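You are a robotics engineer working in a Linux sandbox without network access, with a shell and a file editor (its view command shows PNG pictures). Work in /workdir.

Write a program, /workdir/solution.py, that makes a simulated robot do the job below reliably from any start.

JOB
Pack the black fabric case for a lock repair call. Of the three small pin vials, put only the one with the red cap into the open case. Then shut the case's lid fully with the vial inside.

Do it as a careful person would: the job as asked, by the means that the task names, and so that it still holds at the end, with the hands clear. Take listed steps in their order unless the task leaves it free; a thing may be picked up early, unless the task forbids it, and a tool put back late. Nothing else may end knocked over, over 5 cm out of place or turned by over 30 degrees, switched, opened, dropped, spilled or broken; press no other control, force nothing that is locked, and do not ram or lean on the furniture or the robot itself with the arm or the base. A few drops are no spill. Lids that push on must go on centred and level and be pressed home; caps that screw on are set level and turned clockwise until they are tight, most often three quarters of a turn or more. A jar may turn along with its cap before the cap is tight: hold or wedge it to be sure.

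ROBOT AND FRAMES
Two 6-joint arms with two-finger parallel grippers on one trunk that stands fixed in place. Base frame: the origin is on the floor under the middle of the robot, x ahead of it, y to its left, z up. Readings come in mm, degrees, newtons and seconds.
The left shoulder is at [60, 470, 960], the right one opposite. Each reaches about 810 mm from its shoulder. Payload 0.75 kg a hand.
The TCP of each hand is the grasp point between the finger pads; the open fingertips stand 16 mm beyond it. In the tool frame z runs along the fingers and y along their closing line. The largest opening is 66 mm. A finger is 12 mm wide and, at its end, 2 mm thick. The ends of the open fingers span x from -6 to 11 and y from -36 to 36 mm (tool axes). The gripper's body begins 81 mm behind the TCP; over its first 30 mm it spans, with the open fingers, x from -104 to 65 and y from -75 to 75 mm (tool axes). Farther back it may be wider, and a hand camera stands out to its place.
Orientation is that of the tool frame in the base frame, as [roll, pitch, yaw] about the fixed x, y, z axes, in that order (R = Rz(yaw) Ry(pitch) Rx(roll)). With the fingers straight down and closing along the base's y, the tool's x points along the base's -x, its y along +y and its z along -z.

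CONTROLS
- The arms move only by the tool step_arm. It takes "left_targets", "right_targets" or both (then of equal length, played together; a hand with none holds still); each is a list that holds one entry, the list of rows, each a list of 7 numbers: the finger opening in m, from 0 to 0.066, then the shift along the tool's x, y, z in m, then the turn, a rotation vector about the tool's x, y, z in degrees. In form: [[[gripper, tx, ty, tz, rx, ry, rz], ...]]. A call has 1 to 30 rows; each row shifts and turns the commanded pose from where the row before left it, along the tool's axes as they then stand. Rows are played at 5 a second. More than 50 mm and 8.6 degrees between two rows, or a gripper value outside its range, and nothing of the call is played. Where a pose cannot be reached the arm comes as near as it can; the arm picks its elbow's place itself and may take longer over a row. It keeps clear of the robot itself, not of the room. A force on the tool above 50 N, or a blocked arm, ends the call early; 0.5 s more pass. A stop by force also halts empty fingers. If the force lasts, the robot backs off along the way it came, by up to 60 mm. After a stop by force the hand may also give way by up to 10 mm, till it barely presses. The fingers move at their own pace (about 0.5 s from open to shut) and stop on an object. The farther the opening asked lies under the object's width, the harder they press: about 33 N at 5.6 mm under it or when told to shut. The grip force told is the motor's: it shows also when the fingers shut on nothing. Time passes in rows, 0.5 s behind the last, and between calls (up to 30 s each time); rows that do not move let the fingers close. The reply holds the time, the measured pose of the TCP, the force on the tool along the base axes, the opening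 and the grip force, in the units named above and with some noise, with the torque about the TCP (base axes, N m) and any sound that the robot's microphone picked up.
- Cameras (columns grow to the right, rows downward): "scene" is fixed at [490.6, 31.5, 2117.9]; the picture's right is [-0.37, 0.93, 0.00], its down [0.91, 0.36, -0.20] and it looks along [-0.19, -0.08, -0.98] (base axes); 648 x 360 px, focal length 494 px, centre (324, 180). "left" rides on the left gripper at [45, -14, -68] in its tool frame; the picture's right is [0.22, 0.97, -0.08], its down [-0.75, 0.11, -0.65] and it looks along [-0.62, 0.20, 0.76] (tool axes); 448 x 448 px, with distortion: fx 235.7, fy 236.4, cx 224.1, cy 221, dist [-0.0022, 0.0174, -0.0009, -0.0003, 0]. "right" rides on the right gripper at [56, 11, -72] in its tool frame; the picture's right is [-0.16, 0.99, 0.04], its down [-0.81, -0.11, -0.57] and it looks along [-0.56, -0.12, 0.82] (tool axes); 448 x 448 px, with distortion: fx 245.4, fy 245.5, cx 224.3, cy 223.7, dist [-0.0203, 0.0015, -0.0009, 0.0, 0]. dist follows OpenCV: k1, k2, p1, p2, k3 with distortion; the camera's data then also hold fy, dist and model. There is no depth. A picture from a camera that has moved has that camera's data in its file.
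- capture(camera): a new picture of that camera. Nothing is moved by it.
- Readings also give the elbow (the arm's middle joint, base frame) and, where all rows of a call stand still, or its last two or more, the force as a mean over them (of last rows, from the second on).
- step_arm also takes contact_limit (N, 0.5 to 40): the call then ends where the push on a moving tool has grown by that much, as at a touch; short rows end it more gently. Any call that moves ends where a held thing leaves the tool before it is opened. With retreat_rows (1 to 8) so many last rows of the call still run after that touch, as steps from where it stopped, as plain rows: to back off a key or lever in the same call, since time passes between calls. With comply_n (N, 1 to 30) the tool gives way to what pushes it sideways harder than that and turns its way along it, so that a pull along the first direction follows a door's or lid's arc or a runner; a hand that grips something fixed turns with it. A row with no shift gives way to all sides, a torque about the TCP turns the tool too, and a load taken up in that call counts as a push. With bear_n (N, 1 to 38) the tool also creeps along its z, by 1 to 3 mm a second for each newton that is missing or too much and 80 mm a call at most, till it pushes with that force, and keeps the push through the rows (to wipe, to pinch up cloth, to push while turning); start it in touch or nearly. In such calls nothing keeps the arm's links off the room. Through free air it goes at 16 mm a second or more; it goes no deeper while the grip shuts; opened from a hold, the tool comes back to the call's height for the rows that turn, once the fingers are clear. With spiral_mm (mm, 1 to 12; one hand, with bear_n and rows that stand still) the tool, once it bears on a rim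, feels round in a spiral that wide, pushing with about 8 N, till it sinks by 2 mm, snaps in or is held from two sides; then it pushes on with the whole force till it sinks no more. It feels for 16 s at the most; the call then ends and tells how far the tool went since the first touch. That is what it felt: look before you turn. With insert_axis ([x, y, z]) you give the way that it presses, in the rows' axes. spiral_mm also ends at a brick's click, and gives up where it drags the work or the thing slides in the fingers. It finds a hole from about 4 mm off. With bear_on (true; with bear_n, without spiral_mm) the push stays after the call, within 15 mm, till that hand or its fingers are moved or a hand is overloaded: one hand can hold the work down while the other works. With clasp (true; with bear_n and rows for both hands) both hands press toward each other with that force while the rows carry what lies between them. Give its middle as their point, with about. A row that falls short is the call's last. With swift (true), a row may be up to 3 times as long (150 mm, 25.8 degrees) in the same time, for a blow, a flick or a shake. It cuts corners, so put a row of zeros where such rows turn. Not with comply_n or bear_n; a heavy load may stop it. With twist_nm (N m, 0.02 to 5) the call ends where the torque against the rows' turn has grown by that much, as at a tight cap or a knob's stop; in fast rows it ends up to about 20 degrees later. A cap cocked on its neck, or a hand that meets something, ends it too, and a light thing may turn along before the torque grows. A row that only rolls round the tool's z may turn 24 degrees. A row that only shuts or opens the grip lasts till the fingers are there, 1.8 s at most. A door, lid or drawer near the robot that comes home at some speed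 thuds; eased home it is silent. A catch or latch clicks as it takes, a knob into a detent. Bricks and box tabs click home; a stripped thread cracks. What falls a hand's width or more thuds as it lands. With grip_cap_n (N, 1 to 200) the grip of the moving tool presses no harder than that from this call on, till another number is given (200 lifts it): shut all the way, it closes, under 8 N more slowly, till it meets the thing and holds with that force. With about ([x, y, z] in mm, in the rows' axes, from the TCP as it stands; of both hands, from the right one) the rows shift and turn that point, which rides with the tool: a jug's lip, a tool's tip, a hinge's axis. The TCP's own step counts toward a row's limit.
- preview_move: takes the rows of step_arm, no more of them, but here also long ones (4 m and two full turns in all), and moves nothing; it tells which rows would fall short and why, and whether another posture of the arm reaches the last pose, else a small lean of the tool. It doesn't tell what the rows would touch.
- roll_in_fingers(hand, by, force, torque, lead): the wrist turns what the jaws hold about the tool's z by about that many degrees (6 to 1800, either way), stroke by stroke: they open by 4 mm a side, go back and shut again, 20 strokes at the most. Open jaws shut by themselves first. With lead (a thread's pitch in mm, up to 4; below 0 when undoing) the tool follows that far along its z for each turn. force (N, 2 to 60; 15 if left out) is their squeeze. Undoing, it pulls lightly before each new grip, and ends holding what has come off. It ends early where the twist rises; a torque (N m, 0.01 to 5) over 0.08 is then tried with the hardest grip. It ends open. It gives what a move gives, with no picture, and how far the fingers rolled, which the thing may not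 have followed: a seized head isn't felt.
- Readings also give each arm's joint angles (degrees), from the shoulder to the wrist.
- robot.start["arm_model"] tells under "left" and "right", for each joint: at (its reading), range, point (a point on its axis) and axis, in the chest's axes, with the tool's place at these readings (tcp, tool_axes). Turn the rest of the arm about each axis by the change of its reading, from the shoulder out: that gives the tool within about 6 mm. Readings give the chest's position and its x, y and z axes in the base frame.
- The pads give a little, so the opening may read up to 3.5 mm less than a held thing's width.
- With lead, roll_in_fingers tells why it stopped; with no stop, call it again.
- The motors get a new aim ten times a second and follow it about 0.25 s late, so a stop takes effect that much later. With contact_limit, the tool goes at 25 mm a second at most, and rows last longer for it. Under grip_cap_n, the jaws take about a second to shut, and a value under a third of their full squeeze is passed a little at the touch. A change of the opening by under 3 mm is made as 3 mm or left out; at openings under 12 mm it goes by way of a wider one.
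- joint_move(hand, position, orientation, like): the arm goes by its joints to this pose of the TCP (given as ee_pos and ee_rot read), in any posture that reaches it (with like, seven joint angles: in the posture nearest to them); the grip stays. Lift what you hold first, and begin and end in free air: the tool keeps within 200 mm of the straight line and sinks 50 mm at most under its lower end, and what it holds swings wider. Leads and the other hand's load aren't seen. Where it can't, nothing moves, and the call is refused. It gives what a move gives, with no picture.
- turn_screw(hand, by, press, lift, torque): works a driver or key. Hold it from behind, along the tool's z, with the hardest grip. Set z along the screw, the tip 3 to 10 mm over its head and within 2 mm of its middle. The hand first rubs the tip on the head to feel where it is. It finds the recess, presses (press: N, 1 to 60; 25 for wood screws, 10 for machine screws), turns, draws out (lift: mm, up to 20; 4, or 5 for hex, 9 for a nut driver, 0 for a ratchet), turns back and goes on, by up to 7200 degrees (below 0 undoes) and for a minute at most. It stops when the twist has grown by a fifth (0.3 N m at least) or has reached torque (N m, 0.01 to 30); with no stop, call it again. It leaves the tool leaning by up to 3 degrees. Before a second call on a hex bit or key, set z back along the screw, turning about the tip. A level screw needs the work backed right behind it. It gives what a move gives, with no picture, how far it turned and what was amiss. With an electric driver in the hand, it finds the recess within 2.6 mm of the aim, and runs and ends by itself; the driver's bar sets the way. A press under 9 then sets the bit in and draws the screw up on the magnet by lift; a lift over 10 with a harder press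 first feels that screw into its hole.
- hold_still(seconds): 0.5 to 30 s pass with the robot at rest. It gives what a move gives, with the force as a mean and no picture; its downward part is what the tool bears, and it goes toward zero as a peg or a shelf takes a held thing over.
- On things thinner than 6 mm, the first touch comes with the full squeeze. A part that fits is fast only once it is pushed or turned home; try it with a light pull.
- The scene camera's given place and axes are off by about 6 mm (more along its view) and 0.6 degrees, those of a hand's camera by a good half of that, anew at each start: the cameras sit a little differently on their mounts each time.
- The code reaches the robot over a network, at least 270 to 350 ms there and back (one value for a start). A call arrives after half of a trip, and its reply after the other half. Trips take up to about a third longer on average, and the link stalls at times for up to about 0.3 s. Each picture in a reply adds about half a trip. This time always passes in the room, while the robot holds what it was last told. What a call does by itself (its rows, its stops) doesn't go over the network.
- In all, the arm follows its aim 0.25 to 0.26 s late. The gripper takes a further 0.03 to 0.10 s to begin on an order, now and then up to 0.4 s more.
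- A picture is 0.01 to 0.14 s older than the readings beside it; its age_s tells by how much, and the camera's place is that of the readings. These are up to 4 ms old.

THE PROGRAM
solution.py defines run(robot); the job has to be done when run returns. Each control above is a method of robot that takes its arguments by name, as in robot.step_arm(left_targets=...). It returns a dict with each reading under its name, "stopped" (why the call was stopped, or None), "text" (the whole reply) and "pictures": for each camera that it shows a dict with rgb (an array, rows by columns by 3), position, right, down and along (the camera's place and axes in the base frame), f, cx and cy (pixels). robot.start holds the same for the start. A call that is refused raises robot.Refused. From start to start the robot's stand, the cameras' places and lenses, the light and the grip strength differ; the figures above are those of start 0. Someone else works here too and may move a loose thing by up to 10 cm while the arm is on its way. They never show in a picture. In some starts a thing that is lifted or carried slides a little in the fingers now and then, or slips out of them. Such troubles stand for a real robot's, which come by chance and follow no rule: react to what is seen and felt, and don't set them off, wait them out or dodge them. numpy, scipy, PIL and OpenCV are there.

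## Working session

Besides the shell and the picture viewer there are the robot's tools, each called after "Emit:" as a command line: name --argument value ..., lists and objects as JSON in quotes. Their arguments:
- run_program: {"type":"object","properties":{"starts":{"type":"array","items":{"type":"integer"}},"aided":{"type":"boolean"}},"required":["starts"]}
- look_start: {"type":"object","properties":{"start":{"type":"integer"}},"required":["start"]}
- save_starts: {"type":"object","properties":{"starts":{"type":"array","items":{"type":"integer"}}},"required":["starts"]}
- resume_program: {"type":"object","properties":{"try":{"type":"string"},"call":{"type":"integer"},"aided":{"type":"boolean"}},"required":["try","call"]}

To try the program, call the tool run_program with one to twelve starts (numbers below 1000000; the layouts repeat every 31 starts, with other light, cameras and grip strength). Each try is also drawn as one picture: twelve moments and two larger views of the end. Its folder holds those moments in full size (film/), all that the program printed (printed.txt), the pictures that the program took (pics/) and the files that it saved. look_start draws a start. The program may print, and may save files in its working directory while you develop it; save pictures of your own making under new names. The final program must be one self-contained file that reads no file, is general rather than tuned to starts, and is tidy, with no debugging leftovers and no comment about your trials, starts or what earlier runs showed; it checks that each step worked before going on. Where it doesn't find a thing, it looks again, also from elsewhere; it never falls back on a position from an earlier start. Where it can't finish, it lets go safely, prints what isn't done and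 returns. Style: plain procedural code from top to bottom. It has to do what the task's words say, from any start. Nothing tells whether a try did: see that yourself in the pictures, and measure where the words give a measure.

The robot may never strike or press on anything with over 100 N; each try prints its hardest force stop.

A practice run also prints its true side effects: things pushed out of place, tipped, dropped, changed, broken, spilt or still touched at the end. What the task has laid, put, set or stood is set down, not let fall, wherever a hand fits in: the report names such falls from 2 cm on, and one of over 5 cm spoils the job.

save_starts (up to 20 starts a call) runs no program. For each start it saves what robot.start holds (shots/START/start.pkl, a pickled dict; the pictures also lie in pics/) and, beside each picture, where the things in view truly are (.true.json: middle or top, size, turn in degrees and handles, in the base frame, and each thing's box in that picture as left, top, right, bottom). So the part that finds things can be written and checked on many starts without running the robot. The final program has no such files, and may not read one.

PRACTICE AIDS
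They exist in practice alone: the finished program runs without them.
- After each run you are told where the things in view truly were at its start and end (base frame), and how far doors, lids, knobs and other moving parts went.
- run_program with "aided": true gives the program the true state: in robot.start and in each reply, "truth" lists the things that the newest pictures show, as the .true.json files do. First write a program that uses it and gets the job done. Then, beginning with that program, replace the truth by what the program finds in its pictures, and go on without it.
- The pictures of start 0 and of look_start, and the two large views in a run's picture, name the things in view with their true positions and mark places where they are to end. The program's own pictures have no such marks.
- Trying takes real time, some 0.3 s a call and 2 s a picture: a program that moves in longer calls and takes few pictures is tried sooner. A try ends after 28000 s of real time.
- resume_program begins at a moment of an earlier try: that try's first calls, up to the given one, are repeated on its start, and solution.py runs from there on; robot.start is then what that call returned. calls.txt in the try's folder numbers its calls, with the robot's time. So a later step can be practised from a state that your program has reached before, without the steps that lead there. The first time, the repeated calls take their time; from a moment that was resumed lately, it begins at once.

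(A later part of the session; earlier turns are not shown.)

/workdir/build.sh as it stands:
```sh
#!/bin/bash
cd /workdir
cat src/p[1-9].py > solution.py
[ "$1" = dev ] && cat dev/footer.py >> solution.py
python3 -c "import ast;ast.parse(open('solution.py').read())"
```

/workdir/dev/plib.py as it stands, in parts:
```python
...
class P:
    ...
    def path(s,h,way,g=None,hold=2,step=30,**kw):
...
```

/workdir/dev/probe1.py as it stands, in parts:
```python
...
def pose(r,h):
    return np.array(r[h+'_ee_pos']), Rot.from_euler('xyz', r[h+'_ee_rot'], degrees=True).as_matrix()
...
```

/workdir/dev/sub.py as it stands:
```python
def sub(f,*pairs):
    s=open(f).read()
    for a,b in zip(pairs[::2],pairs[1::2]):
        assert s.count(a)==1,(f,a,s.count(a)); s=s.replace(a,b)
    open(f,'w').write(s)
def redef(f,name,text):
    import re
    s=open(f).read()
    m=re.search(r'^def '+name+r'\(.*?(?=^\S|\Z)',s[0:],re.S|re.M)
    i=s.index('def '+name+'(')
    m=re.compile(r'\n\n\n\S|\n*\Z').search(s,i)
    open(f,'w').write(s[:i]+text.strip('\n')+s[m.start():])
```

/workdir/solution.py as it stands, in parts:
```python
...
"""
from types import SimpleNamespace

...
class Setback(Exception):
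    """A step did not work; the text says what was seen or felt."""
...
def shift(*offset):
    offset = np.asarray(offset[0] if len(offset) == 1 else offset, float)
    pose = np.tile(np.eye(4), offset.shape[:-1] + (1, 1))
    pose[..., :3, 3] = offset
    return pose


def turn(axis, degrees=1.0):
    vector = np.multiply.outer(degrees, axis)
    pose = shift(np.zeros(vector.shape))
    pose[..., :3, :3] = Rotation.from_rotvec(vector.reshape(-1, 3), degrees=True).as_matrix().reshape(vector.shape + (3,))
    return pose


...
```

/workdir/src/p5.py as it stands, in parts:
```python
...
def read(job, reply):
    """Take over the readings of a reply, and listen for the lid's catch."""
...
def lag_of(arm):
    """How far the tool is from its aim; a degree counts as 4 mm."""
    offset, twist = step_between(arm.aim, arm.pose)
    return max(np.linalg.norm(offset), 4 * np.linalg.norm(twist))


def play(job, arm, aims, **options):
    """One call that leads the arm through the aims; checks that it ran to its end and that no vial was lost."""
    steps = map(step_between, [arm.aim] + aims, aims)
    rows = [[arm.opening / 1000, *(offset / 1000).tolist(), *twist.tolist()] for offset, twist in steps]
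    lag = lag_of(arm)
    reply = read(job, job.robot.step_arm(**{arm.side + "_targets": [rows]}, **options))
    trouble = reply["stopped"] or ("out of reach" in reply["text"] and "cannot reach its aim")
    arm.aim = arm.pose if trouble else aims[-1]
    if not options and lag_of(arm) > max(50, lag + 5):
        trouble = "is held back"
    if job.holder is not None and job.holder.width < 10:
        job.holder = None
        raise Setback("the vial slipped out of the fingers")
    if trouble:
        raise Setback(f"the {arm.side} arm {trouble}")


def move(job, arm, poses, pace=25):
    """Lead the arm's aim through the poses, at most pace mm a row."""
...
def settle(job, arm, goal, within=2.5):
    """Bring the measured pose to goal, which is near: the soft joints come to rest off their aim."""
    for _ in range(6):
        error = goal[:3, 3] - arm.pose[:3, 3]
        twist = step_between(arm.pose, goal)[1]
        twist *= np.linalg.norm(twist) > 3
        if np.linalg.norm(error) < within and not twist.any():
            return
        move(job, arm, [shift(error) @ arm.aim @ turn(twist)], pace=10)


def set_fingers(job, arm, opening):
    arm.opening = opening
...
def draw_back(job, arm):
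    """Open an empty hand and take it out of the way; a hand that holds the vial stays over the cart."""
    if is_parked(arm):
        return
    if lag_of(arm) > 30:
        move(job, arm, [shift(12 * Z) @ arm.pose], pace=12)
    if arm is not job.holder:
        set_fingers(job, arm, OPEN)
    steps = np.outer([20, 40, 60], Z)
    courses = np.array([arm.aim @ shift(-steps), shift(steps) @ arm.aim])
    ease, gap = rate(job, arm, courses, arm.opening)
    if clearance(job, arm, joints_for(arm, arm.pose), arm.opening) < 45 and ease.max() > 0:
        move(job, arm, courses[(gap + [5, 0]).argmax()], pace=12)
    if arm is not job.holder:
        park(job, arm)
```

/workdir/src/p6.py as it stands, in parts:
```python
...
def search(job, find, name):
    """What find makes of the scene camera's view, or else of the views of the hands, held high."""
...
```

```bash
cd /workdir && sed -n 25,45p runs/023_start18/dbg.txt | cut -c1-200; python3 - <<'E'
import glob,re,ast
import numpy as np
# all moves within settles
rows=[]
for f in sorted(glob.glob('runs/0[23][0-9]_*/dbg.txt')):
    L=open(f).read().split('\n')
    for i,l in enumerate(L):
        if ' settle err' in l:
            ind=len(l[10:])-len(l[10:].lstrip())
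            j=i-1
            while True:
                ll=L[j]
                if len(ll[10:])-len(ll[10:].lstrip())<=ind: break
                m=re.search(r'move (\w) (\[.*?\]) lag (\[.*?\]).* F(\[.*?\])',ll)
                if m: rows.append((ast.literal_eval(m.group(3))[2],ast.literal_eval(m.group(4))[2],f,j))
                j-=1
rows.sort(reverse=True)
print(len(rows))
for r in rows[:25]: print(r)
E
```

```text
 34  88.9       plan_pick {'arm': 'right', 'grip': [6, 0, 4], 'pose': [565, -447, 974], 'start': [540, -447, 1049], 'gap': 4.5, 'worth': 41.5, 'ease': 21.2}
 34  88.9     > park left
 35  90.3       move r [304.6, -469.4, 1155.3] lag [5, 1, -3] w 66.0 F[11, 1, 7] 
 37  98.7       move r [537.3, -446.4, 1049.6] lag [-3, 1, 1] w 66.0 F[-22, 0, -8] 
 38  98.7       sight_vial [564, -443, 969] in tool [-20.0, -19.3, 80.6] axis [-1.0, 0.02, -0.07] size 22.5 41.0 misfit 12.9 [] cam [-0.6, -1.3, 3.8] true [567.0, -438.0, 969.0] [24.0, 43.0] tilt 90
 39 101.4         move r [567.0, -441.9, 1015.1] lag [-3, -1, 3] w 66.0 F[-24, -2, -4] 
 39 101.4       settle err [-0.0, -2.5, 2.3]
 40 101.4       sight_vial [565, -439, 969] in tool [-1.0, 3.4, 46.1] axis [-1.0, -0.01, -0.07] size 22.2 41.7 misfit 12.6 [] cam [-0.6, -1.3, 3.8] true [566.0, -435.0, 969.0] [24.0, 43.0] tilt 90
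 41 103.7         move r [573.4, -438.2, 1006.7] lag [3, -4, 15] w 65.8 F[16, -1, 24] 
 42 105.3         move r [571.3, -436.4, 1005.7] lag [7, -6, 26] w 66.0 F[24, -1, 27] 
 43 106.9         move r [565.1, -431.9, 998.1] lag [4, -2, 29] w 66.0 F[-17, -3, 13] 
 44 108.3         move r [565.2, -432.0, 998.1] lag [2, 1, 32] w 66.0 F[-21, -1, 15] 
 45 109.6         move r [565.9, -432.2, 998.1] lag [0, 4, 35] w 64.9 F[-25, 2, 20] 
 45 109.6       settle err [-1.7, 3.1, 3.1]
 46 112.4       bear_down r 3N [566.3, -432.1, 998.6] tilt 1 low 949 w 65.1 F[-28, 1, 13] 
 46 112.4     SETBACK a finger came down on something above the mat
 46 112.4 > draw_back left
 46 112.4 > draw_back right
 47 113.8     move r [566.3, -432.1, 998.6] lag [0, 4, 0] w 65.1 F[-27, 1, 12] 
 47 113.8   > park right
 49 122.3       move r [304.4, -470.4, 1128.2] lag [5, 0, -30] w 66.0 F[12, 1, 8] 
791
(35, 20, 'runs/023_start18/dbg.txt', 36)
(32, 15, 'runs/023_start18/dbg.txt', 35)
(29, 13, 'runs/023_start18/dbg.txt', 34)
(26, 27, 'runs/023_start18/dbg.txt', 33)
(15, 24, 'runs/023_start18/dbg.txt', 32)
(8, 7, 'runs/032_start115/dbg.txt', 39)
(8, 7, 'runs/031_start113/dbg.txt', 53)
(7, 7, 'runs/032_start117/dbg.txt', 66)
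(7, 6, 'runs/032_start109/dbg.txt', 35)
(7, 5, 'runs/020_start2/dbg.txt', 159)
(7, 4, 'runs/020_start2/dbg.txt', 158)
(6, 6, 'runs/020_start2/dbg.txt', 49)
(5, 9, 'runs/025_start100/dbg.txt', 17)
(5, 7, 'runs/032_start116/dbg.txt', 14)
(5, 6, 'runs/032_start117/dbg.txt', 86)
(5, 6, 'runs/031_start111/dbg.txt', 20)
(5, 6, 'runs/025_start100/dbg.txt', 14)
(5, -1, 'runs/020_start2/dbg.txt', 46)
(4, 8, 'runs/031_start113/dbg.txt', 21)
(4, 8, 'runs/025_start104/dbg.txt', 14)
(4, 8, 'runs/022_start28/dbg.txt', 14)
(4, 7, 'runs/032_start121/dbg.txt', 14)
(4, 7, 'runs/032_start119/dbg.txt', 17)
(4, 7, 'runs/032_start112/dbg.txt', 18)
(4, 7, 'runs/032_start112/dbg.txt', 14)
```

```bash
cd /workdir && python3 - <<'E'
import sys; sys.path.insert(0,'dev')
from sub import sub
sub('src/p5.py','''def play(job''','''def is_held_up(arm):
    """A free tool sags below its aim, or stays a little above it."""
    return arm.pose[2, 3] > arm.aim[2, 3] + 13


def play(job''')
sub('src/p5.py','''        move(job, arm, [shift(error) @ arm.aim @ turn(twist)], pace=10)
''','''        move(job, arm, [shift(error) @ arm.aim @ turn(twist)], pace=10)
        if is_held_up(arm):
            raise Setback(f"the {arm.side} hand has come down on something")
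''')
sub('src/p5.py','''    if lag_of(arm) > 30:
''','''    if lag_of(arm) > 30 or is_held_up(arm):
''')
E
./build.sh dev && awk 'length>130' solution.py | grep -v '_wrap\|_I(' | wc -l; awk '{print length}' src/*.py | sort -n | tail -1
```

```text
14
148
```

Emit:
run_program --starts '[124,125,127,128,129,130,131,132,133,134,135,140]'

```text
start 124: the program ran to its end; ended at 201 s after 97 calls; force stops 0; side effects: none; picture: runs/033_start124/film.png
truly, at the start (base frame, mm): pin vial middle [392.0, 142.0, 974.0], turned -1.0 degrees; programmer case top [437.0, -148.0, 976.0], turned -1.0 degrees; programmer case lid middle [440.0, 8.0, 1090.0], turned to 110.0 degrees (shut 0.0, open 110.0); pin vial middle [454.0, 231.0, 974.0], turned -1.0 degrees; programmer case middle [437.0, -148.0, 985.0], turned -1.0 degrees; pin vial middle [512.0, 140.0, 974.0], turned -1.0 degrees
truly, at the end (base frame, mm): programmer case lid middle [437.0, -151.0, 1032.0], turned to -0.0 degrees (shut 0.0, open 110.0); pin vial middle [454.0, 231.0, 974.0], turned -1.0 degrees; programmer case middle [437.0, -150.0, 985.0], turned -3.0 degrees; pin vial middle [512.0, 140.0, 974.0], turned -1.0 degrees
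truly, parts that move: programmer case lid turns from 0 (shut) to 110 (open) degrees: 110 at the start, -0 to 110 on the way, -0 at the end; top tool cabinet drawer slides from 0 (shut) to 375 (open) mm: 0 at the start, 0 to 0 on the way, 0 at the end; second tool cabinet drawer slides from 0 (shut) to 375 (open) mm: 0 at the start, 0 to 0 on the way, 0 at the end; third tool cabinet drawer slides from 0 (shut) to 375 (open) mm: 0 at the start, 0 to 0 on the way, 0 at the end; fourth tool cabinet drawer slides from 0 (shut) to 375 (open) mm: 0 at the start, 0 to 0 on the way, 0 at the end
The red-capped vial is in the case, and the lid has clicked shut.

start 125: the program ran to its end; ended at 155 s after 70 calls; force stops 0; side effects: none; picture: runs/033_start125/film.png
truly, at the start (base frame, mm): pin vial middle [380.0, 291.0, 978.0], turned -4.0 degrees; programmer case top [409.0, -2.0, 980.0], turned -4.0 degrees; programmer case lid middle [420.0, 154.0, 1094.0], turned to 110.0 degrees (shut 0.0, open 110.0); pin vial middle [446.0, 376.0, 978.0], turned -4.0 degrees; pin vial middle [500.0, 282.0, 978.0], turned -4.0 degrees
truly, at the end (base frame, mm): programmer case lid middle [403.0, -2.0, 1036.0], turned to -0.0 degrees (shut 0.0, open 110.0); pin vial middle [446.0, 376.0, 978.0], turned -4.0 degrees; pin vial middle [500.0, 282.0, 978.0], turned -4.0 degrees
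truly, parts that move: programmer case lid turns from 0 (shut) to 110 (open) degrees: 110 at the start, -0 to 110 on the way, -0 at the end; top tool cabinet drawer slides from 0 (shut) to 375 (open) mm: 0 at the start, 0 to 0 on the way, 0 at the end
The red-capped vial is in the case, and the lid has clicked shut.

start 127: the program ran to its end; ended at 235 s after 109 calls; force stops 0; side effects: none; picture: runs/033_start127/film.png
truly, at the start (base frame, mm): pin vial middle [418.0, 169.0, 977.0], turned 3.0 degrees; programmer case top [482.0, -98.0, 970.0], turned 3.0 degrees; programmer case lid middle [474.0, 58.0, 1084.0], turned to 110.0 degrees (shut 0.0, open 110.0); pin vial middle [473.0, 262.0, 977.0], turned 3.0 degrees; pin vial middle [538.0, 176.0, 977.0], turned 3.0 degrees
truly, at the end (base frame, mm): programmer case lid middle [482.0, -100.0, 1026.0], turned to -0.0 degrees (shut 0.0, open 110.0); pin vial middle [473.0, 262.0, 977.0], turned 3.0 degrees; pin vial middle [538.0, 176.0, 977.0], turned 3.0 degrees; programmer case middle [482.0, -100.0, 979.0], turned 3.0 degrees
truly, parts that move: programmer case lid turns from 0 (shut) to 110 (open) degrees: 110 at the start, -0 to 110 on the way, -0 at the end; top tool cabinet drawer slides from 0 (shut) to 375 (open) mm: 0 at the start, 0 to 0 on the way, 0 at the end; second tool cabinet drawer slides from 0 (shut) to 375 (open) mm: 0 at the start, 0 to 0 on the way, 0 at the end; third tool cabinet drawer slides from 0 (shut) to 375 (open) mm: 0 at the start, 0 to 0 on the way, 0 at the end; fourth tool cabinet drawer slides from 0 (shut) to 375 (open) mm: 0 at the start, 0 to 0 on the way, 0 at the end
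Setback: the vial is no longer where it was.
The red-capped vial is in the case, and the lid has clicked shut.

start 128: the program ran to its end; ended at 194 s after 92 calls; force stops 0; side effects: none; picture: runs/033_start128/film.png
truly, at the start (base frame, mm): pin vial middle [416.0, 179.0, 980.0], turned -6.0 degrees; programmer case top [435.0, -114.0, 981.0], turned -6.0 degrees; programmer case lid middle [451.0, 31.0, 1101.0], turned to 104.1 degrees (shut 0.0, open 110.0); pin vial middle [485.0, 263.0, 980.0], turned -6.0 degrees; programmer case middle [435.0, -114.0, 990.0], turned -6.0 degrees; pin vial middle [536.0, 167.0, 980.0], turned -6.0 degrees
truly, at the end (base frame, mm): programmer case lid middle [428.0, -119.0, 1037.0], turned to -0.0 degrees (shut 0.0, open 110.0); pin vial middle [485.0, 263.0, 980.0], turned -6.0 degrees; programmer case middle [428.0, -119.0, 990.0], turned -7.0 degrees; pin vial middle [536.0, 167.0, 980.0], turned -6.0 degrees
truly, parts that move: programmer case lid turns from 0 (shut) to 110 (open) degrees: 104.1 at the start, -0 to 104.4 on the way, -0 at the end; top tool cabinet drawer slides from 0 (shut) to 375 (open) mm: 0 at the start, 0 to 0 on the way, 0 at the end; second tool cabinet drawer slides from 0 (shut) to 375 (open) mm: 0 at the start, 0 to 0 on the way, 0 at the end; third tool cabinet drawer slides from 0 (shut) to 375 (open) mm: 0 at the start, 0 to 0 on the way, 0 at the end; fourth tool cabinet drawer slides from 0 (shut) to 375 (open) mm: 0 at the start, 0 to 0 on the way, 0 at the end
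The red-capped vial is in the case, and the lid has clicked shut.

start 129: the program ran to its end; ended at 194 s after 92 calls; force stops 0; side effects: none; picture: runs/033_start129/film.png
truly, at the start (base frame, mm): pin vial middle [446.0, 187.0, 979.0], turned 1.0 degrees; programmer case top [503.0, -102.0, 981.0], turned 1.0 degrees; programmer case lid middle [499.0, 47.0, 1099.0], turned to 105.6 degrees (shut 0.0, open 110.0); pin vial middle [504.0, 279.0, 979.0], turned 1.0 degrees; pin vial middle [566.0, 190.0, 979.0], turned 1.0 degrees
truly, at the end (base frame, mm): programmer case lid middle [492.0, -96.0, 1037.0], turned to -0.0 degrees (shut 0.0, open 110.0); pin vial middle [504.0, 279.0, 979.0], turned 1.0 degrees; pin vial middle [566.0, 190.0, 979.0], turned 1.0 degrees
truly, parts that move: programmer case lid turns from 0 (shut) to 110 (open) degrees: 105.6 at the start, -0 to 106.4 on the way, -0 at the end; top tool cabinet drawer slides from 0 (shut) to 375 (open) mm: 0 at the start, 0 to 0 on the way, 0 at the end
The red-capped vial is in the case, and the lid has clicked shut.

start 130: the program ran to its end; ended at 195 s after 92 calls; force stops 0; side effects: none; picture: runs/033_start130/film.png
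truly, at the start (base frame, mm): pin vial middle [467.0, 158.0, 962.0], turned -2.0 degrees; programmer case top [506.0, -135.0, 964.0], turned -2.0 degrees; programmer case lid middle [512.0, 20.0, 1078.0], turned to 110.0 degrees (shut 0.0, open 110.0); pin vial middle [530.0, 246.0, 962.0], turned -2.0 degrees; programmer case middle [506.0, -135.0, 973.0], turned -2.0 degrees
truly, at the end (base frame, mm): programmer case lid middle [503.0, -131.0, 1020.0], turned to -0.0 degrees (shut 0.0, open 110.0); pin vial middle [530.0, 246.0, 962.0], turned -2.0 degrees
truly, parts that move: programmer case lid turns from 0 (shut) to 110 (open) degrees: 110 at the start, -0 to 110 on the way, -0 at the end; top tool cabinet drawer slides from 0 (shut) to 375 (open) mm: 0 at the start, 0 to 0 on the way, 0 at the end
The red-capped vial is in the case, and the lid has clicked shut.

start 131: the program ran to its end; ended at 199 s after 93 calls; force stops 0; side effects: none; picture: runs/033_start131/film.png
truly, at the start (base frame, mm): pin vial middle [355.0, 279.0, 974.0], turned 4.0 degrees; programmer case top [425.0, -9.0, 976.0], turned 4.0 degrees; programmer case lid middle [414.0, 141.0, 1094.0], turned to 105.9 degrees (shut 0.0, open 110.0); pin vial middle [408.0, 373.0, 974.0], turned 4.0 degrees; pin vial middle [474.0, 287.0, 974.0], turned 4.0 degrees
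truly, at the end (base frame, mm): programmer case lid middle [417.0, -15.0, 1032.0], turned to -0.0 degrees (shut 0.0, open 110.0); pin vial middle [408.0, 373.0, 974.0], turned 4.0 degrees; pin vial middle [474.0, 287.0, 974.0], turned 4.0 degrees
truly, parts that move: programmer case lid turns from 0 (shut) to 110 (open) degrees: 105.9 at the start, -0 to 110 on the way, -0 at the end; top tool cabinet drawer slides from 0 (shut) to 375 (open) mm: 0 at the start, 0 to 0 on the way, 0 at the end; second tool cabinet drawer slides from 0 (shut) to 375 (open) mm: 0 at the start, 0 to 0 on the way, 0 at the end; third tool cabinet drawer slides from 0 (shut) to 375 (open) mm: 0 at the start, 0 to 0 on the way, 0 at the end; fourth tool cabinet drawer slides from 0 (shut) to 375 (open) mm: 0 at the start, 0 to 0 on the way, 0 at the end
The red-capped vial is in the case, and the lid has clicked shut.

start 132: the program ran to its end; ended at 198 s after 91 calls; force stops 0; side effects: none; picture: runs/033_start132/film.png
truly, at the start (base frame, mm): pin vial middle [402.0, 228.0, 972.0], turned 6.0 degrees; programmer case top [484.0, -54.0, 973.0], turned 6.0 degrees; programmer case lid middle [466.0, 101.0, 1087.0], turned to 110.0 degrees (shut 0.0, open 110.0); pin vial middle [452.0, 325.0, 972.0], turned 6.0 degrees; pin vial middle [521.0, 242.0, 972.0], turned 6.0 degrees
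truly, at the end (base frame, mm): programmer case lid middle [475.0, -59.0, 1029.0], turned to -0.0 degrees (shut 0.0, open 110.0); pin vial middle [452.0, 325.0, 972.0], turned 6.0 degrees; pin vial middle [521.0, 242.0, 972.0], turned 6.0 degrees
truly, parts that move: programmer case lid turns from 0 (shut) to 110 (open) degrees: 110 at the start, -0 to 110 on the way, -0 at the end; top tool cabinet drawer slides from 0 (shut) to 375 (open) mm: 0 at the start, 0 to 0 on the way, 0 at the end
The red-capped vial is in the case, and the lid has clicked shut.

start 133: the program ran to its end; ended at 197 s after 95 calls; force stops 0; side effects: none; picture: runs/033_start133/film.png
truly, at the start (base frame, mm): pin vial middle [404.0, 180.0, 976.0], turned 4.0 degrees; programmer case top [473.0, -108.0, 977.0], turned 4.0 degrees; programmer case lid middle [463.0, 47.0, 1091.0], turned to 110.0 degrees (shut 0.0, open 110.0); pin vial middle [457.0, 274.0, 976.0], turned 4.0 degrees; pin vial middle [523.0, 188.0, 976.0], turned 4.0 degrees; programmer case middle [473.0, -108.0, 986.0], turned 4.0 degrees
truly, at the end (base frame, mm): programmer case lid middle [463.0, -111.0, 1033.0], turned to -0.0 degrees (shut 0.0, open 110.0); pin vial middle [457.0, 274.0, 976.0], turned 4.0 degrees; pin vial middle [523.0, 188.0, 976.0], turned 4.0 degrees; programmer case middle [463.0, -111.0, 986.0], turned 5.0 degrees
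truly, parts that move: programmer case lid turns from 0 (shut) to 110 (open) degrees: 110 at the start, -0 to 110 on the way, -0 at the end; top tool cabinet drawer slides from 0 (shut) to 375 (open) mm: 0 at the start, 0 to 0 on the way, 0 at the end; second tool cabinet drawer slides from 0 (shut) to 375 (open) mm: 0 at the start, 0 to 0 on the way, 0 at the end; third tool cabinet drawer slides from 0 (shut) to 375 (open) mm: 0 at the start, 0 to 0 on the way, 0 at the end; fourth tool cabinet drawer slides from 0 (shut) to 375 (open) mm: 0 at the start, 0 to 0 on the way, 0 at the end
The red-capped vial is in the case, and the lid has clicked shut.

start 134: the program ran to its end; ended at 203 s after 97 calls; force stops 0; side effects: none; picture: runs/033_start134/film.png
truly, at the start (base frame, mm): pin vial middle [455.0, 269.0, 972.0], turned -3.0 degrees; programmer case top [490.0, -23.0, 974.0], turned -3.0 degrees; programmer case lid middle [498.0, 124.0, 1093.0], turned to 104.8 degrees (shut 0.0, open 110.0); pin vial middle [520.0, 356.0, 972.0], turned -3.0 degrees; pin vial middle [575.0, 263.0, 972.0], turned -3.0 degrees
truly, at the end (base frame, mm): programmer case lid middle [489.0, -30.0, 1030.0], turned to -0.0 degrees (shut 0.0, open 110.0); pin vial middle [520.0, 356.0, 972.0], turned -3.0 degrees; pin vial middle [575.0, 263.0, 972.0], turned -3.0 degrees
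truly, parts that move: programmer case lid turns from 0 (shut) to 110 (open) degrees: 104.8 at the start, -0 to 108.1 on the way, -0 at the end; top tool cabinet drawer slides from 0 (shut) to 375 (open) mm: 0 at the start, 0 to 0 on the way, 0 at the end
The red-capped vial is in the case, and the lid has clicked shut.

start 135: the program ran to its end; ended at 200 s after 91 calls; force stops 0; side effects: none; picture: runs/033_start135/film.png
truly, at the start (base frame, mm): pin vial middle [350.0, 212.0, 961.0], turned 0.0 degrees; programmer case top [398.0, -78.0, 962.0], turned 0.0 degrees; programmer case lid middle [399.0, 78.0, 1077.0], turned to 110.0 degrees (shut 0.0, open 110.0); pin vial middle [410.0, 301.0, 961.0], turned 0.0 degrees; pin vial middle [469.0, 211.0, 961.0], turned 0.0 degrees; programmer case middle [398.0, -78.0, 971.0], turned 0.0 degrees
truly, at the end (base frame, mm): programmer case lid middle [393.0, -81.0, 1018.0], turned to -0.0 degrees (shut 0.0, open 110.0); pin vial middle [410.0, 301.0, 961.0], turned 0.0 degrees; pin vial middle [469.0, 211.0, 961.0], turned 0.0 degrees; programmer case middle [393.0, -81.0, 971.0], turned -3.0 degrees
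truly, parts that move: programmer case lid turns from 0 (shut) to 110 (open) degrees: 110 at the start, -0 to 110 on the way, -0 at the end; top tool cabinet drawer slides from 0 (shut) to 375 (open) mm: 0 at the start, 0 to 0 on the way, 0 at the end
The red-capped vial is in the case, and the lid has clicked shut.

start 140: the program ran to its end; ended at 194 s after 90 calls; force stops 0; side effects: none; picture: runs/033_start140/film.png
truly, at the start (base frame, mm): pin vial middle [384.0, 183.0, 972.0], turned -5.0 degrees; programmer case top [407.0, -109.0, 974.0], turned -5.0 degrees; programmer case lid middle [421.0, 46.0, 1088.0], turned to 110.0 degrees (shut 0.0, open 110.0); pin vial middle [452.0, 267.0, 972.0], turned -5.0 degrees; pin vial middle [504.0, 172.0, 972.0], turned -5.0 degrees; programmer case middle [407.0, -109.0, 983.0], turned -5.0 degrees
truly, at the end (base frame, mm): programmer case lid middle [396.0, -104.0, 1030.0], turned to -0.0 degrees (shut 0.0, open 110.0); pin vial middle [452.0, 267.0, 972.0], turned -5.0 degrees; pin vial middle [504.0, 172.0, 972.0], turned -5.0 degrees
truly, parts that move: programmer case lid turns from 0 (shut) to 110 (open) degrees: 110 at the start, -0 to 110 on the way, -0 at the end; top tool cabinet drawer slides from 0 (shut) to 375 (open) mm: 0 at the start, 0 to 0 on the way, 0 at the end
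The red-capped vial is in the case, and the lid has clicked shut.
```

View /workdir/runs/033_start127/film.png

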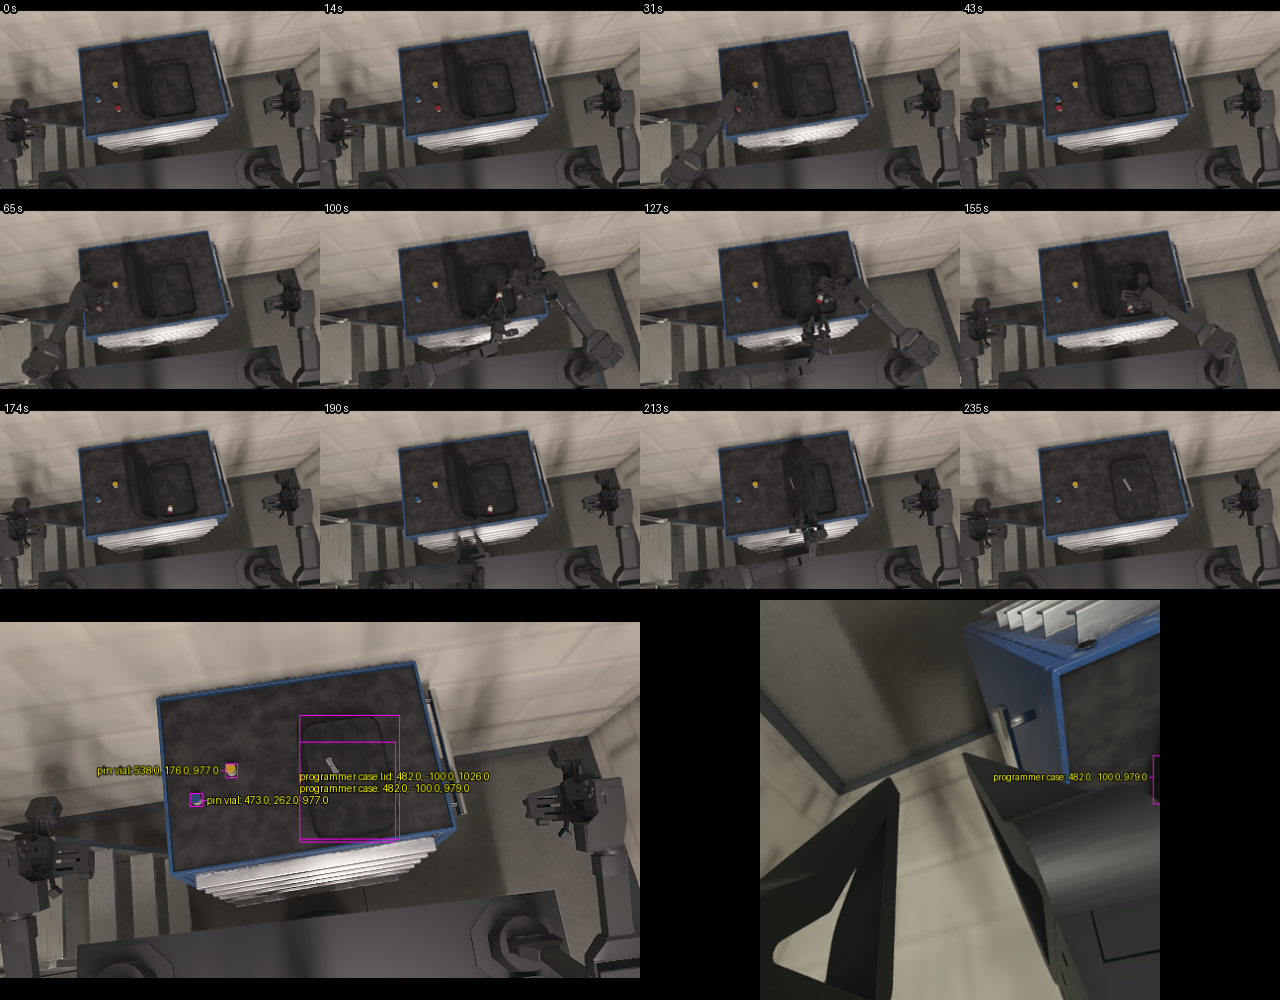

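```bash
cd /workdir && python3 dev/stat.py 033 | cut -c1-220; cat dev/stat.py | head -40
```

```text
124 ll gaps ['0.9', '44.1'] pre [0 0] lid [ 1 -2] -2 HO 1 bear 3 press 0 thud 0 []
125 ll gaps ['35.7'] pre [0 0] lid [-4 -1] -1 HO 0 bear 2 press 0 thud 0 []
127 lll gaps ['50.6'] pre [-2 -5] lid [2 5] 0 HO 1 bear 2 press 0 thud 0 [' the vial is no longer where it was']
128 ll gaps ['6.6', '47.2'] pre [-1  0] lid [-3 -6] -1 HO 1 bear 2 press 0 thud 0 []
129 ll gaps ['39.4'] pre [-3  0] lid [-7  4] -1 HO 1 bear 2 press 0 thud 0 []
130 ll gaps ['2.0', '46.4'] pre [0 0] lid [-2  4] 0 HO 1 bear 2 press 0 thud 0 []
131 ll gaps ['23.3', '39.9'] pre [-2 -6] lid [-3 -1] -2 HO 1 bear 2 press 0 thud 0 []
132 ll gaps ['10.1', '45.4'] pre [-7 -5] lid [-1  0] -1 HO 1 bear 2 press 0 thud 0 []
133 ll gaps ['2.7', '45.9'] pre [0 0] lid [-19  -2] 1 HO 1 bear 3 press 0 thud 0 []
134 ll gaps ['17.0', '27.9'] pre [-2 -4] lid [ 2 -4] -1 HO 1 bear 4 press 0 thud 0 []
135 ll gaps ['20.6', '47.5'] pre [0 0] lid [-6 -6] -2 HO 1 bear 2 press 0 thud 0 []
140 ll gaps ['9.5', '44.0'] pre [0 0] lid [-10   5] 1 HO 1 bear 2 press 0 thud 0 []
import sys,glob,re,ast,numpy as np
for d in sorted(glob.glob(f'/workdir/runs/{sys.argv[1]}_start*'),key=lambda d:int(d.split('start')[1])):
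    L=open(d+'/dbg.txt').read().split('\n')
    cs=[(ast.literal_eval(re.search(r'case (\[.*?\])',l).group(1)),int(re.search(r'\] (-?\d+) lid',l).group(1))) for l in L if 'locate_case case' in l]
    mv=np.subtract(cs[-1][0],cs[-2][0])[:2]; mv0=np.subtract(cs[-2][0],cs[0][0])[:2]
    g=[re.search(r"'arm': '(\w)",l).group(1) for l in L if 'plan_lid_grip' in l or 'plan_pick' in l]
    gaps=[re.search(r"'gap': ([-\d.]+)",l).group(1) for l in L if 'plan_set_down' in l and 'gap' in l]
    print(d.split('start')[1],''.join(g),'gaps',gaps,'pre',mv0,'lid',mv,cs[-1][1]-cs[-2][1],'HO',sum('> hand_over' in l for l in L),'bear',sum('bear_down' in l for l in L),'press',sum('> press_lid' in l for l in L),'thud',sum('thud' in l for l in L),[l.split('SETBACK')[1][:40] for l in L if 'SETBACK' in l])
```

```bash
cd /workdir && ./build.sh && python3 - <<'E'
import ast,re,collections
src=open('solution.py').read()
t=ast.parse(src)
loads=collections.Counter(n.id for n in ast.walk(t) if isinstance(n,ast.Name) and isinstance(n.ctx,ast.Load))
top=[]
for n in t.body:
    if isinstance(n,(ast.FunctionDef,ast.ClassDef)): top.append(n.name)
    elif isinstance(n,ast.Assign): top+= [m.id for x in n.targets for m in ast.walk(x) if isinstance(m,ast.Name)]
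    elif isinstance(n,(ast.Import,ast.ImportFrom)): top+=[(a.asname or a.name) for a in n.names]
print('unused top',[n for n in top if not loads[n]])
for f in ast.walk(t):
    if isinstance(f,ast.FunctionDef):
        l={n.id for n in ast.walk(f) if isinstance(n,ast.Name) and isinstance(n.ctx,ast.Load)}
        s={n.id for n in ast.walk(f) if isinstance(n,ast.Name) and isinstance(n.ctx,ast.Store)}|{a.arg for a in f.args.args}
        u=s-l-{'_'}
        if u: print(f.name,'unused',u)
        sh=s&set(top)
        if sh: print(f.name,'shadows',sh)
attrs_set=set(k.arg for n in ast.walk(t) if isinstance(n,ast.Call) and getattr(n.func,'id','')=='SimpleNamespace' for k in n.keywords)|{n.attr for n in ast.walk(t) if isinstance(n,ast.Attribute) and isinstance(n.ctx,ast.Store)}
attrs_get={n.attr for n in ast.walk(t) if isinstance(n,ast.Attribute) and isinstance(n.ctx,ast.Load)}
print('attrs unused',attrs_set-attrs_get)
L=src.split('\n')
for i,l in enumerate(L):
    if l.startswith('# -----'): print(i+1,repr(L[i-3:i+2]))
print([ (i+1,len(l)) for i,l in enumerate(L) if len(l)>120].__len__())
for i,l in enumerate(L):
    if len(l)>125: print(i+1,len(l),l)
E
```

```text
unused top ['run']
vial_patches unused {'green'}
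attrs unused set()
44 ['    """A step did not work; the text says what was seen or felt."""', '', '', '# ---------------------------------------------------------------- geometry', '']
160 ['    return max(maxima, key=lambda found: found[0])', '', '', '# ---------------------------------------------------------------- seeing', '']
530 ['    return best', '', '', '# ---------------------------------------------------------------- planning', '']
881 ['    job.tried.append(plan.course[0])', '    return plan', '', '# ---------------------------------------------------------------- moving', '']
1003 ['    if arm is not job.holder:', '        park(job, arm)', '', '# ---------------------------------------------------------------- the job', '']
43
109 132         corners.append(np.multiply(signs, np.subtract(half, inset + radius)) + radius * np.column_stack([np.cos(arc), np.sin(arc)]))
248 133     x, y, yaw = best_match(field, places, np.vstack([rim, rim + 25 * inward]), np.repeat([1, -1], len(rim)), np.arange(-90, 90, 1.5))
252 138         return np.mean(sample(blueness, project(view, moved(pose, rim))) - sample(blueness, project(view, moved(pose, rim + 8 * inward))))
277 128     """The case's pose and its lid's angle that fit the edges of brim and lid best, near these places (x, y, yaw) and angles."""
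309 129     """The pose of the case that may have slid a little, from the part of its brim that is away from the lid's edges; or None."""
328 130     Only a lid that has been lowered is sought near shut. Its angle hardly shows there, so it counts as no lower than it was left.
340 128         return np.median(sample(view.shade, project(view, moved(lid_pose(case.pose, case.lid), body)), beyond=view.shade.max()))
441 133     mask = (red > 1.7 * ground) | (red - blue > np.maximum(0.3 * red, 14)) | (blue - red > np.maximum(0.4 * blue, 20)) & (inset > 12)
460 140         return SimpleNamespace(pose=guess.pose @ shift(v[:3]) @ turn([v[3], v[4], 0]), width=guess.width + v[5], length=guess.length + v[6])
500 132     patch = min(vial_patches(view, cart) + [cap], key=lambda patch: (np.linalg.norm(patch - middle, axis=1).min() > 3, -len(patch)))
508 139         fits += [fit_vial(view, SimpleNamespace(pose=pose, width=size.width, length=size.length), dict(cap=cap, whole=whole), doubt, level)
517 138     caps, bases = (vial_ends(view, hues, lambda pixel: middle if np.linalg.norm(pixel - project(view, middle)) < 90 * scale else None)[:3]
520 146     choices = [dict(cap=cap, base=base) for cap in caps for base in bases] + [dict(cap=cap) for cap in caps] + [dict(base=base) for base in bases]
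538 126 FINGER_BALLS = np.array([[5, 2, 12, 4], [4, 4, 2, 6.5], [4, 7, -12, 9], [2, 11, -30, 13], [0, 15, -50, 17], [0, 19, -72, 21]])
590 127     links = moved(wrist, np.outer([-0.17, -0.35, -0.55, -0.8], arm.fore * X)), moved(elbow, np.outer([0, -0.3], arm.upper * X))
669 148         joints = shares @ np.concatenate([np.broadcast_to(ends[:1], vias[:, :1].shape), vias, np.broadcast_to(ends[1:], vias[:, :1].shape)], axis=1)
675 130         short = np.maximum(np.minimum(wanted_gap, 55) - gaps, 0) + 2 * np.maximum(np.minimum(wanted_slack, 10) - slack(joints), 0)
687 129         best, middle, scatter = vias[order[0]], vias[order[:12]].mean(axis=0), 0.3 * scatter + 0.6 * vias[order[:12]].std(axis=0)
698 130         joints = grid(swings, np.arange(40, 131, 10), np.arange(10, 71, 10), [0], np.arange(40, 111, 10), [-150, -90, 0, 90, 150])
703 127         k = (comfort(ease) + np.minimum(gap, 70) - 0.2 * astray - 0.5 * tilt_of(cameras) - 0.02 * turning(arm, poses)).argmax()
711 129     return combined(turn(Z, rounds), shift(np.outer(offsets, Z)), turn(Y, np.negative(leans)), SIDE_ON, BOTH_WAYS, shift(-PINCH))
775 130     worth = np.minimum(gap, 45) + comfort(ease) - fall - 0.1 * tilt_of(poses) - 0.02 * turning(arm, poses) - staleness(job, poses)
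793 131         gap = ball_gaps(moved(grips @ shift(-back * Z), taking[:, :3]), taking[:, 3], moved(job.grip, giving[:, :3]), giving[:, 3])
811 134     worth = (np.add.outer(value, merit).ravel() + 0.7 * np.minimum(slack(joints_for(taker, takes)), 20) - 0.03 * turning(taker, takes)
845 126         worth = comfort(ease) + np.minimum(gap, 15) - 8 * abs(grips[:, 1, 2]) - 0.07 * grips[:, 1, 3] - staleness(job, starts)
872 143         worth = comfort(ease) + np.minimum(gap, 30) - 0.3 * tilt_of(starts) - from_catch - 0.02 * turning(arm, starts) - staleness(job, starts)
1060 126     job.others = np.array([on_level(view, patch.mean(axis=0), job.cart[2, 3] + 15) for patch in vial_patches(view, job.cart)])
```

```bash
cd /workdir && awk 'length>120 && length<=125 {print FILENAME":"FNR": "$0}' src/*.py; cat dev/sub.py
```

```text
src/p1.py:69:     pose[..., :3, :3] = Rotation.from_rotvec(vector.reshape(-1, 3), degrees=True).as_matrix().reshape(vector.shape + (3,))
src/p2.py:8:     lens = np.array([[picture["f"], 0, picture["cx"]], [0, picture.get("fy", picture["f"]), picture["cy"]], [0, 0, 1.0]])
src/p2.py:74:         np.add.at(pattern, (at[:, 1], at[:, 0]), weights * (np.exp(1j * np.radians(yaw)) if np.iscomplexobj(weights) else 1))
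src/p2.py:133:         total = brim.real @ BRIM_EDGES.signs + upward * (lid.real @ LID_EDGES.signs) + 0.6 * np.sum(lid ** 2, axis=-1).real
src/p2.py:159:         return edge_contrast(view, field, moved(slid(v), points), turned(slid(v), along)).real @ signs / max(len(signs), 60)
src/p3.py:65:         gaps = np.concatenate([np.clip(extent, model[name][:, shown].max(axis=(0, 1)), model[name].max(axis=(0, 1))) - extent
src/p3.py:109:     """The vial in the other hand, near guess, from as much of its cap and base as the fingers leave in sight; or None."""
src/p4.py:144:         wanted_gap, wanted_slack = (at_ends + 0.25 * from_ends).min(axis=-1), (slack(ends) + 0.1 * from_ends).min(axis=-1)
src/p4.py:149:         length = np.linalg.norm(np.diff(places, axis=1), axis=-1).sum(axis=1) + abs(np.diff(joints, axis=1)).sum(axis=(1, 2))
src/p4.py:226:         plans.append(SimpleNamespace(arm=arm, grip=grips[k], pose=held[k], start=courses[k, 0], gap=gap[k], worth=worth[k]))
src/p4.py:239:     tips = moved(rests, np.array([[x, y, FINGERTIP] for x in TIP_EDGES for y in (-arm.width / 2 - 2, arm.width / 2 + 2)]))
src/p4.py:267:     merit = (2 * np.minimum(np.min(gaps, axis=0), 15) - 0.3 * abs((grips @ shift(PINCH))[:, 2, 3]) - 8 * abs(grips[:, 2, 2])
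src/p4.py:274:     offers = combined(shift(spots), turn(Z, yaws), turn(Y, [0, 20, 40, 60]), TOOL_ON_WRIST, turn(Z, np.arange(0, 360, 30)))
src/p4.py:334:         holds = combined(turn(Z, yaws), turn(Y, np.arange(10, 91, 10)), TOOL_ON_WRIST, turn(Z, np.arange(-135, 136, 45)),
src/p6.py:5:     job = SimpleNamespace(robot=robot, arms=[], holder=None, rested=True, clicked=False, cart=None, case=None, vial=None,
src/p6.py:59:     job.vial = search(job, lambda view: find_vial(view, job.cart, job.cart[2, 3], job.size, doubts()), "the red-capped vial")
def sub(f,*pairs):
    s=open(f).read()
    for a,b in zip(pairs[::2],pairs[1::2]):
        assert s.count(a)==1,(f,a,s.count(a)); s=s.replace(a,b)
    open(f,'w').write(s)
def redef(f,name,text):
    import re
    s=open(f).read()
    m=re.search(r'^def '+name+r'\(.*?(?=^\S|\Z)',s[0:],re.S|re.M)
    i=s.index('def '+name+'(')
    m=re.compile(r'\n\n\n\S|\n*\Z').search(s,i)
    open(f,'w').write(s[:i]+text.strip('\n')+s[m.start():])
```

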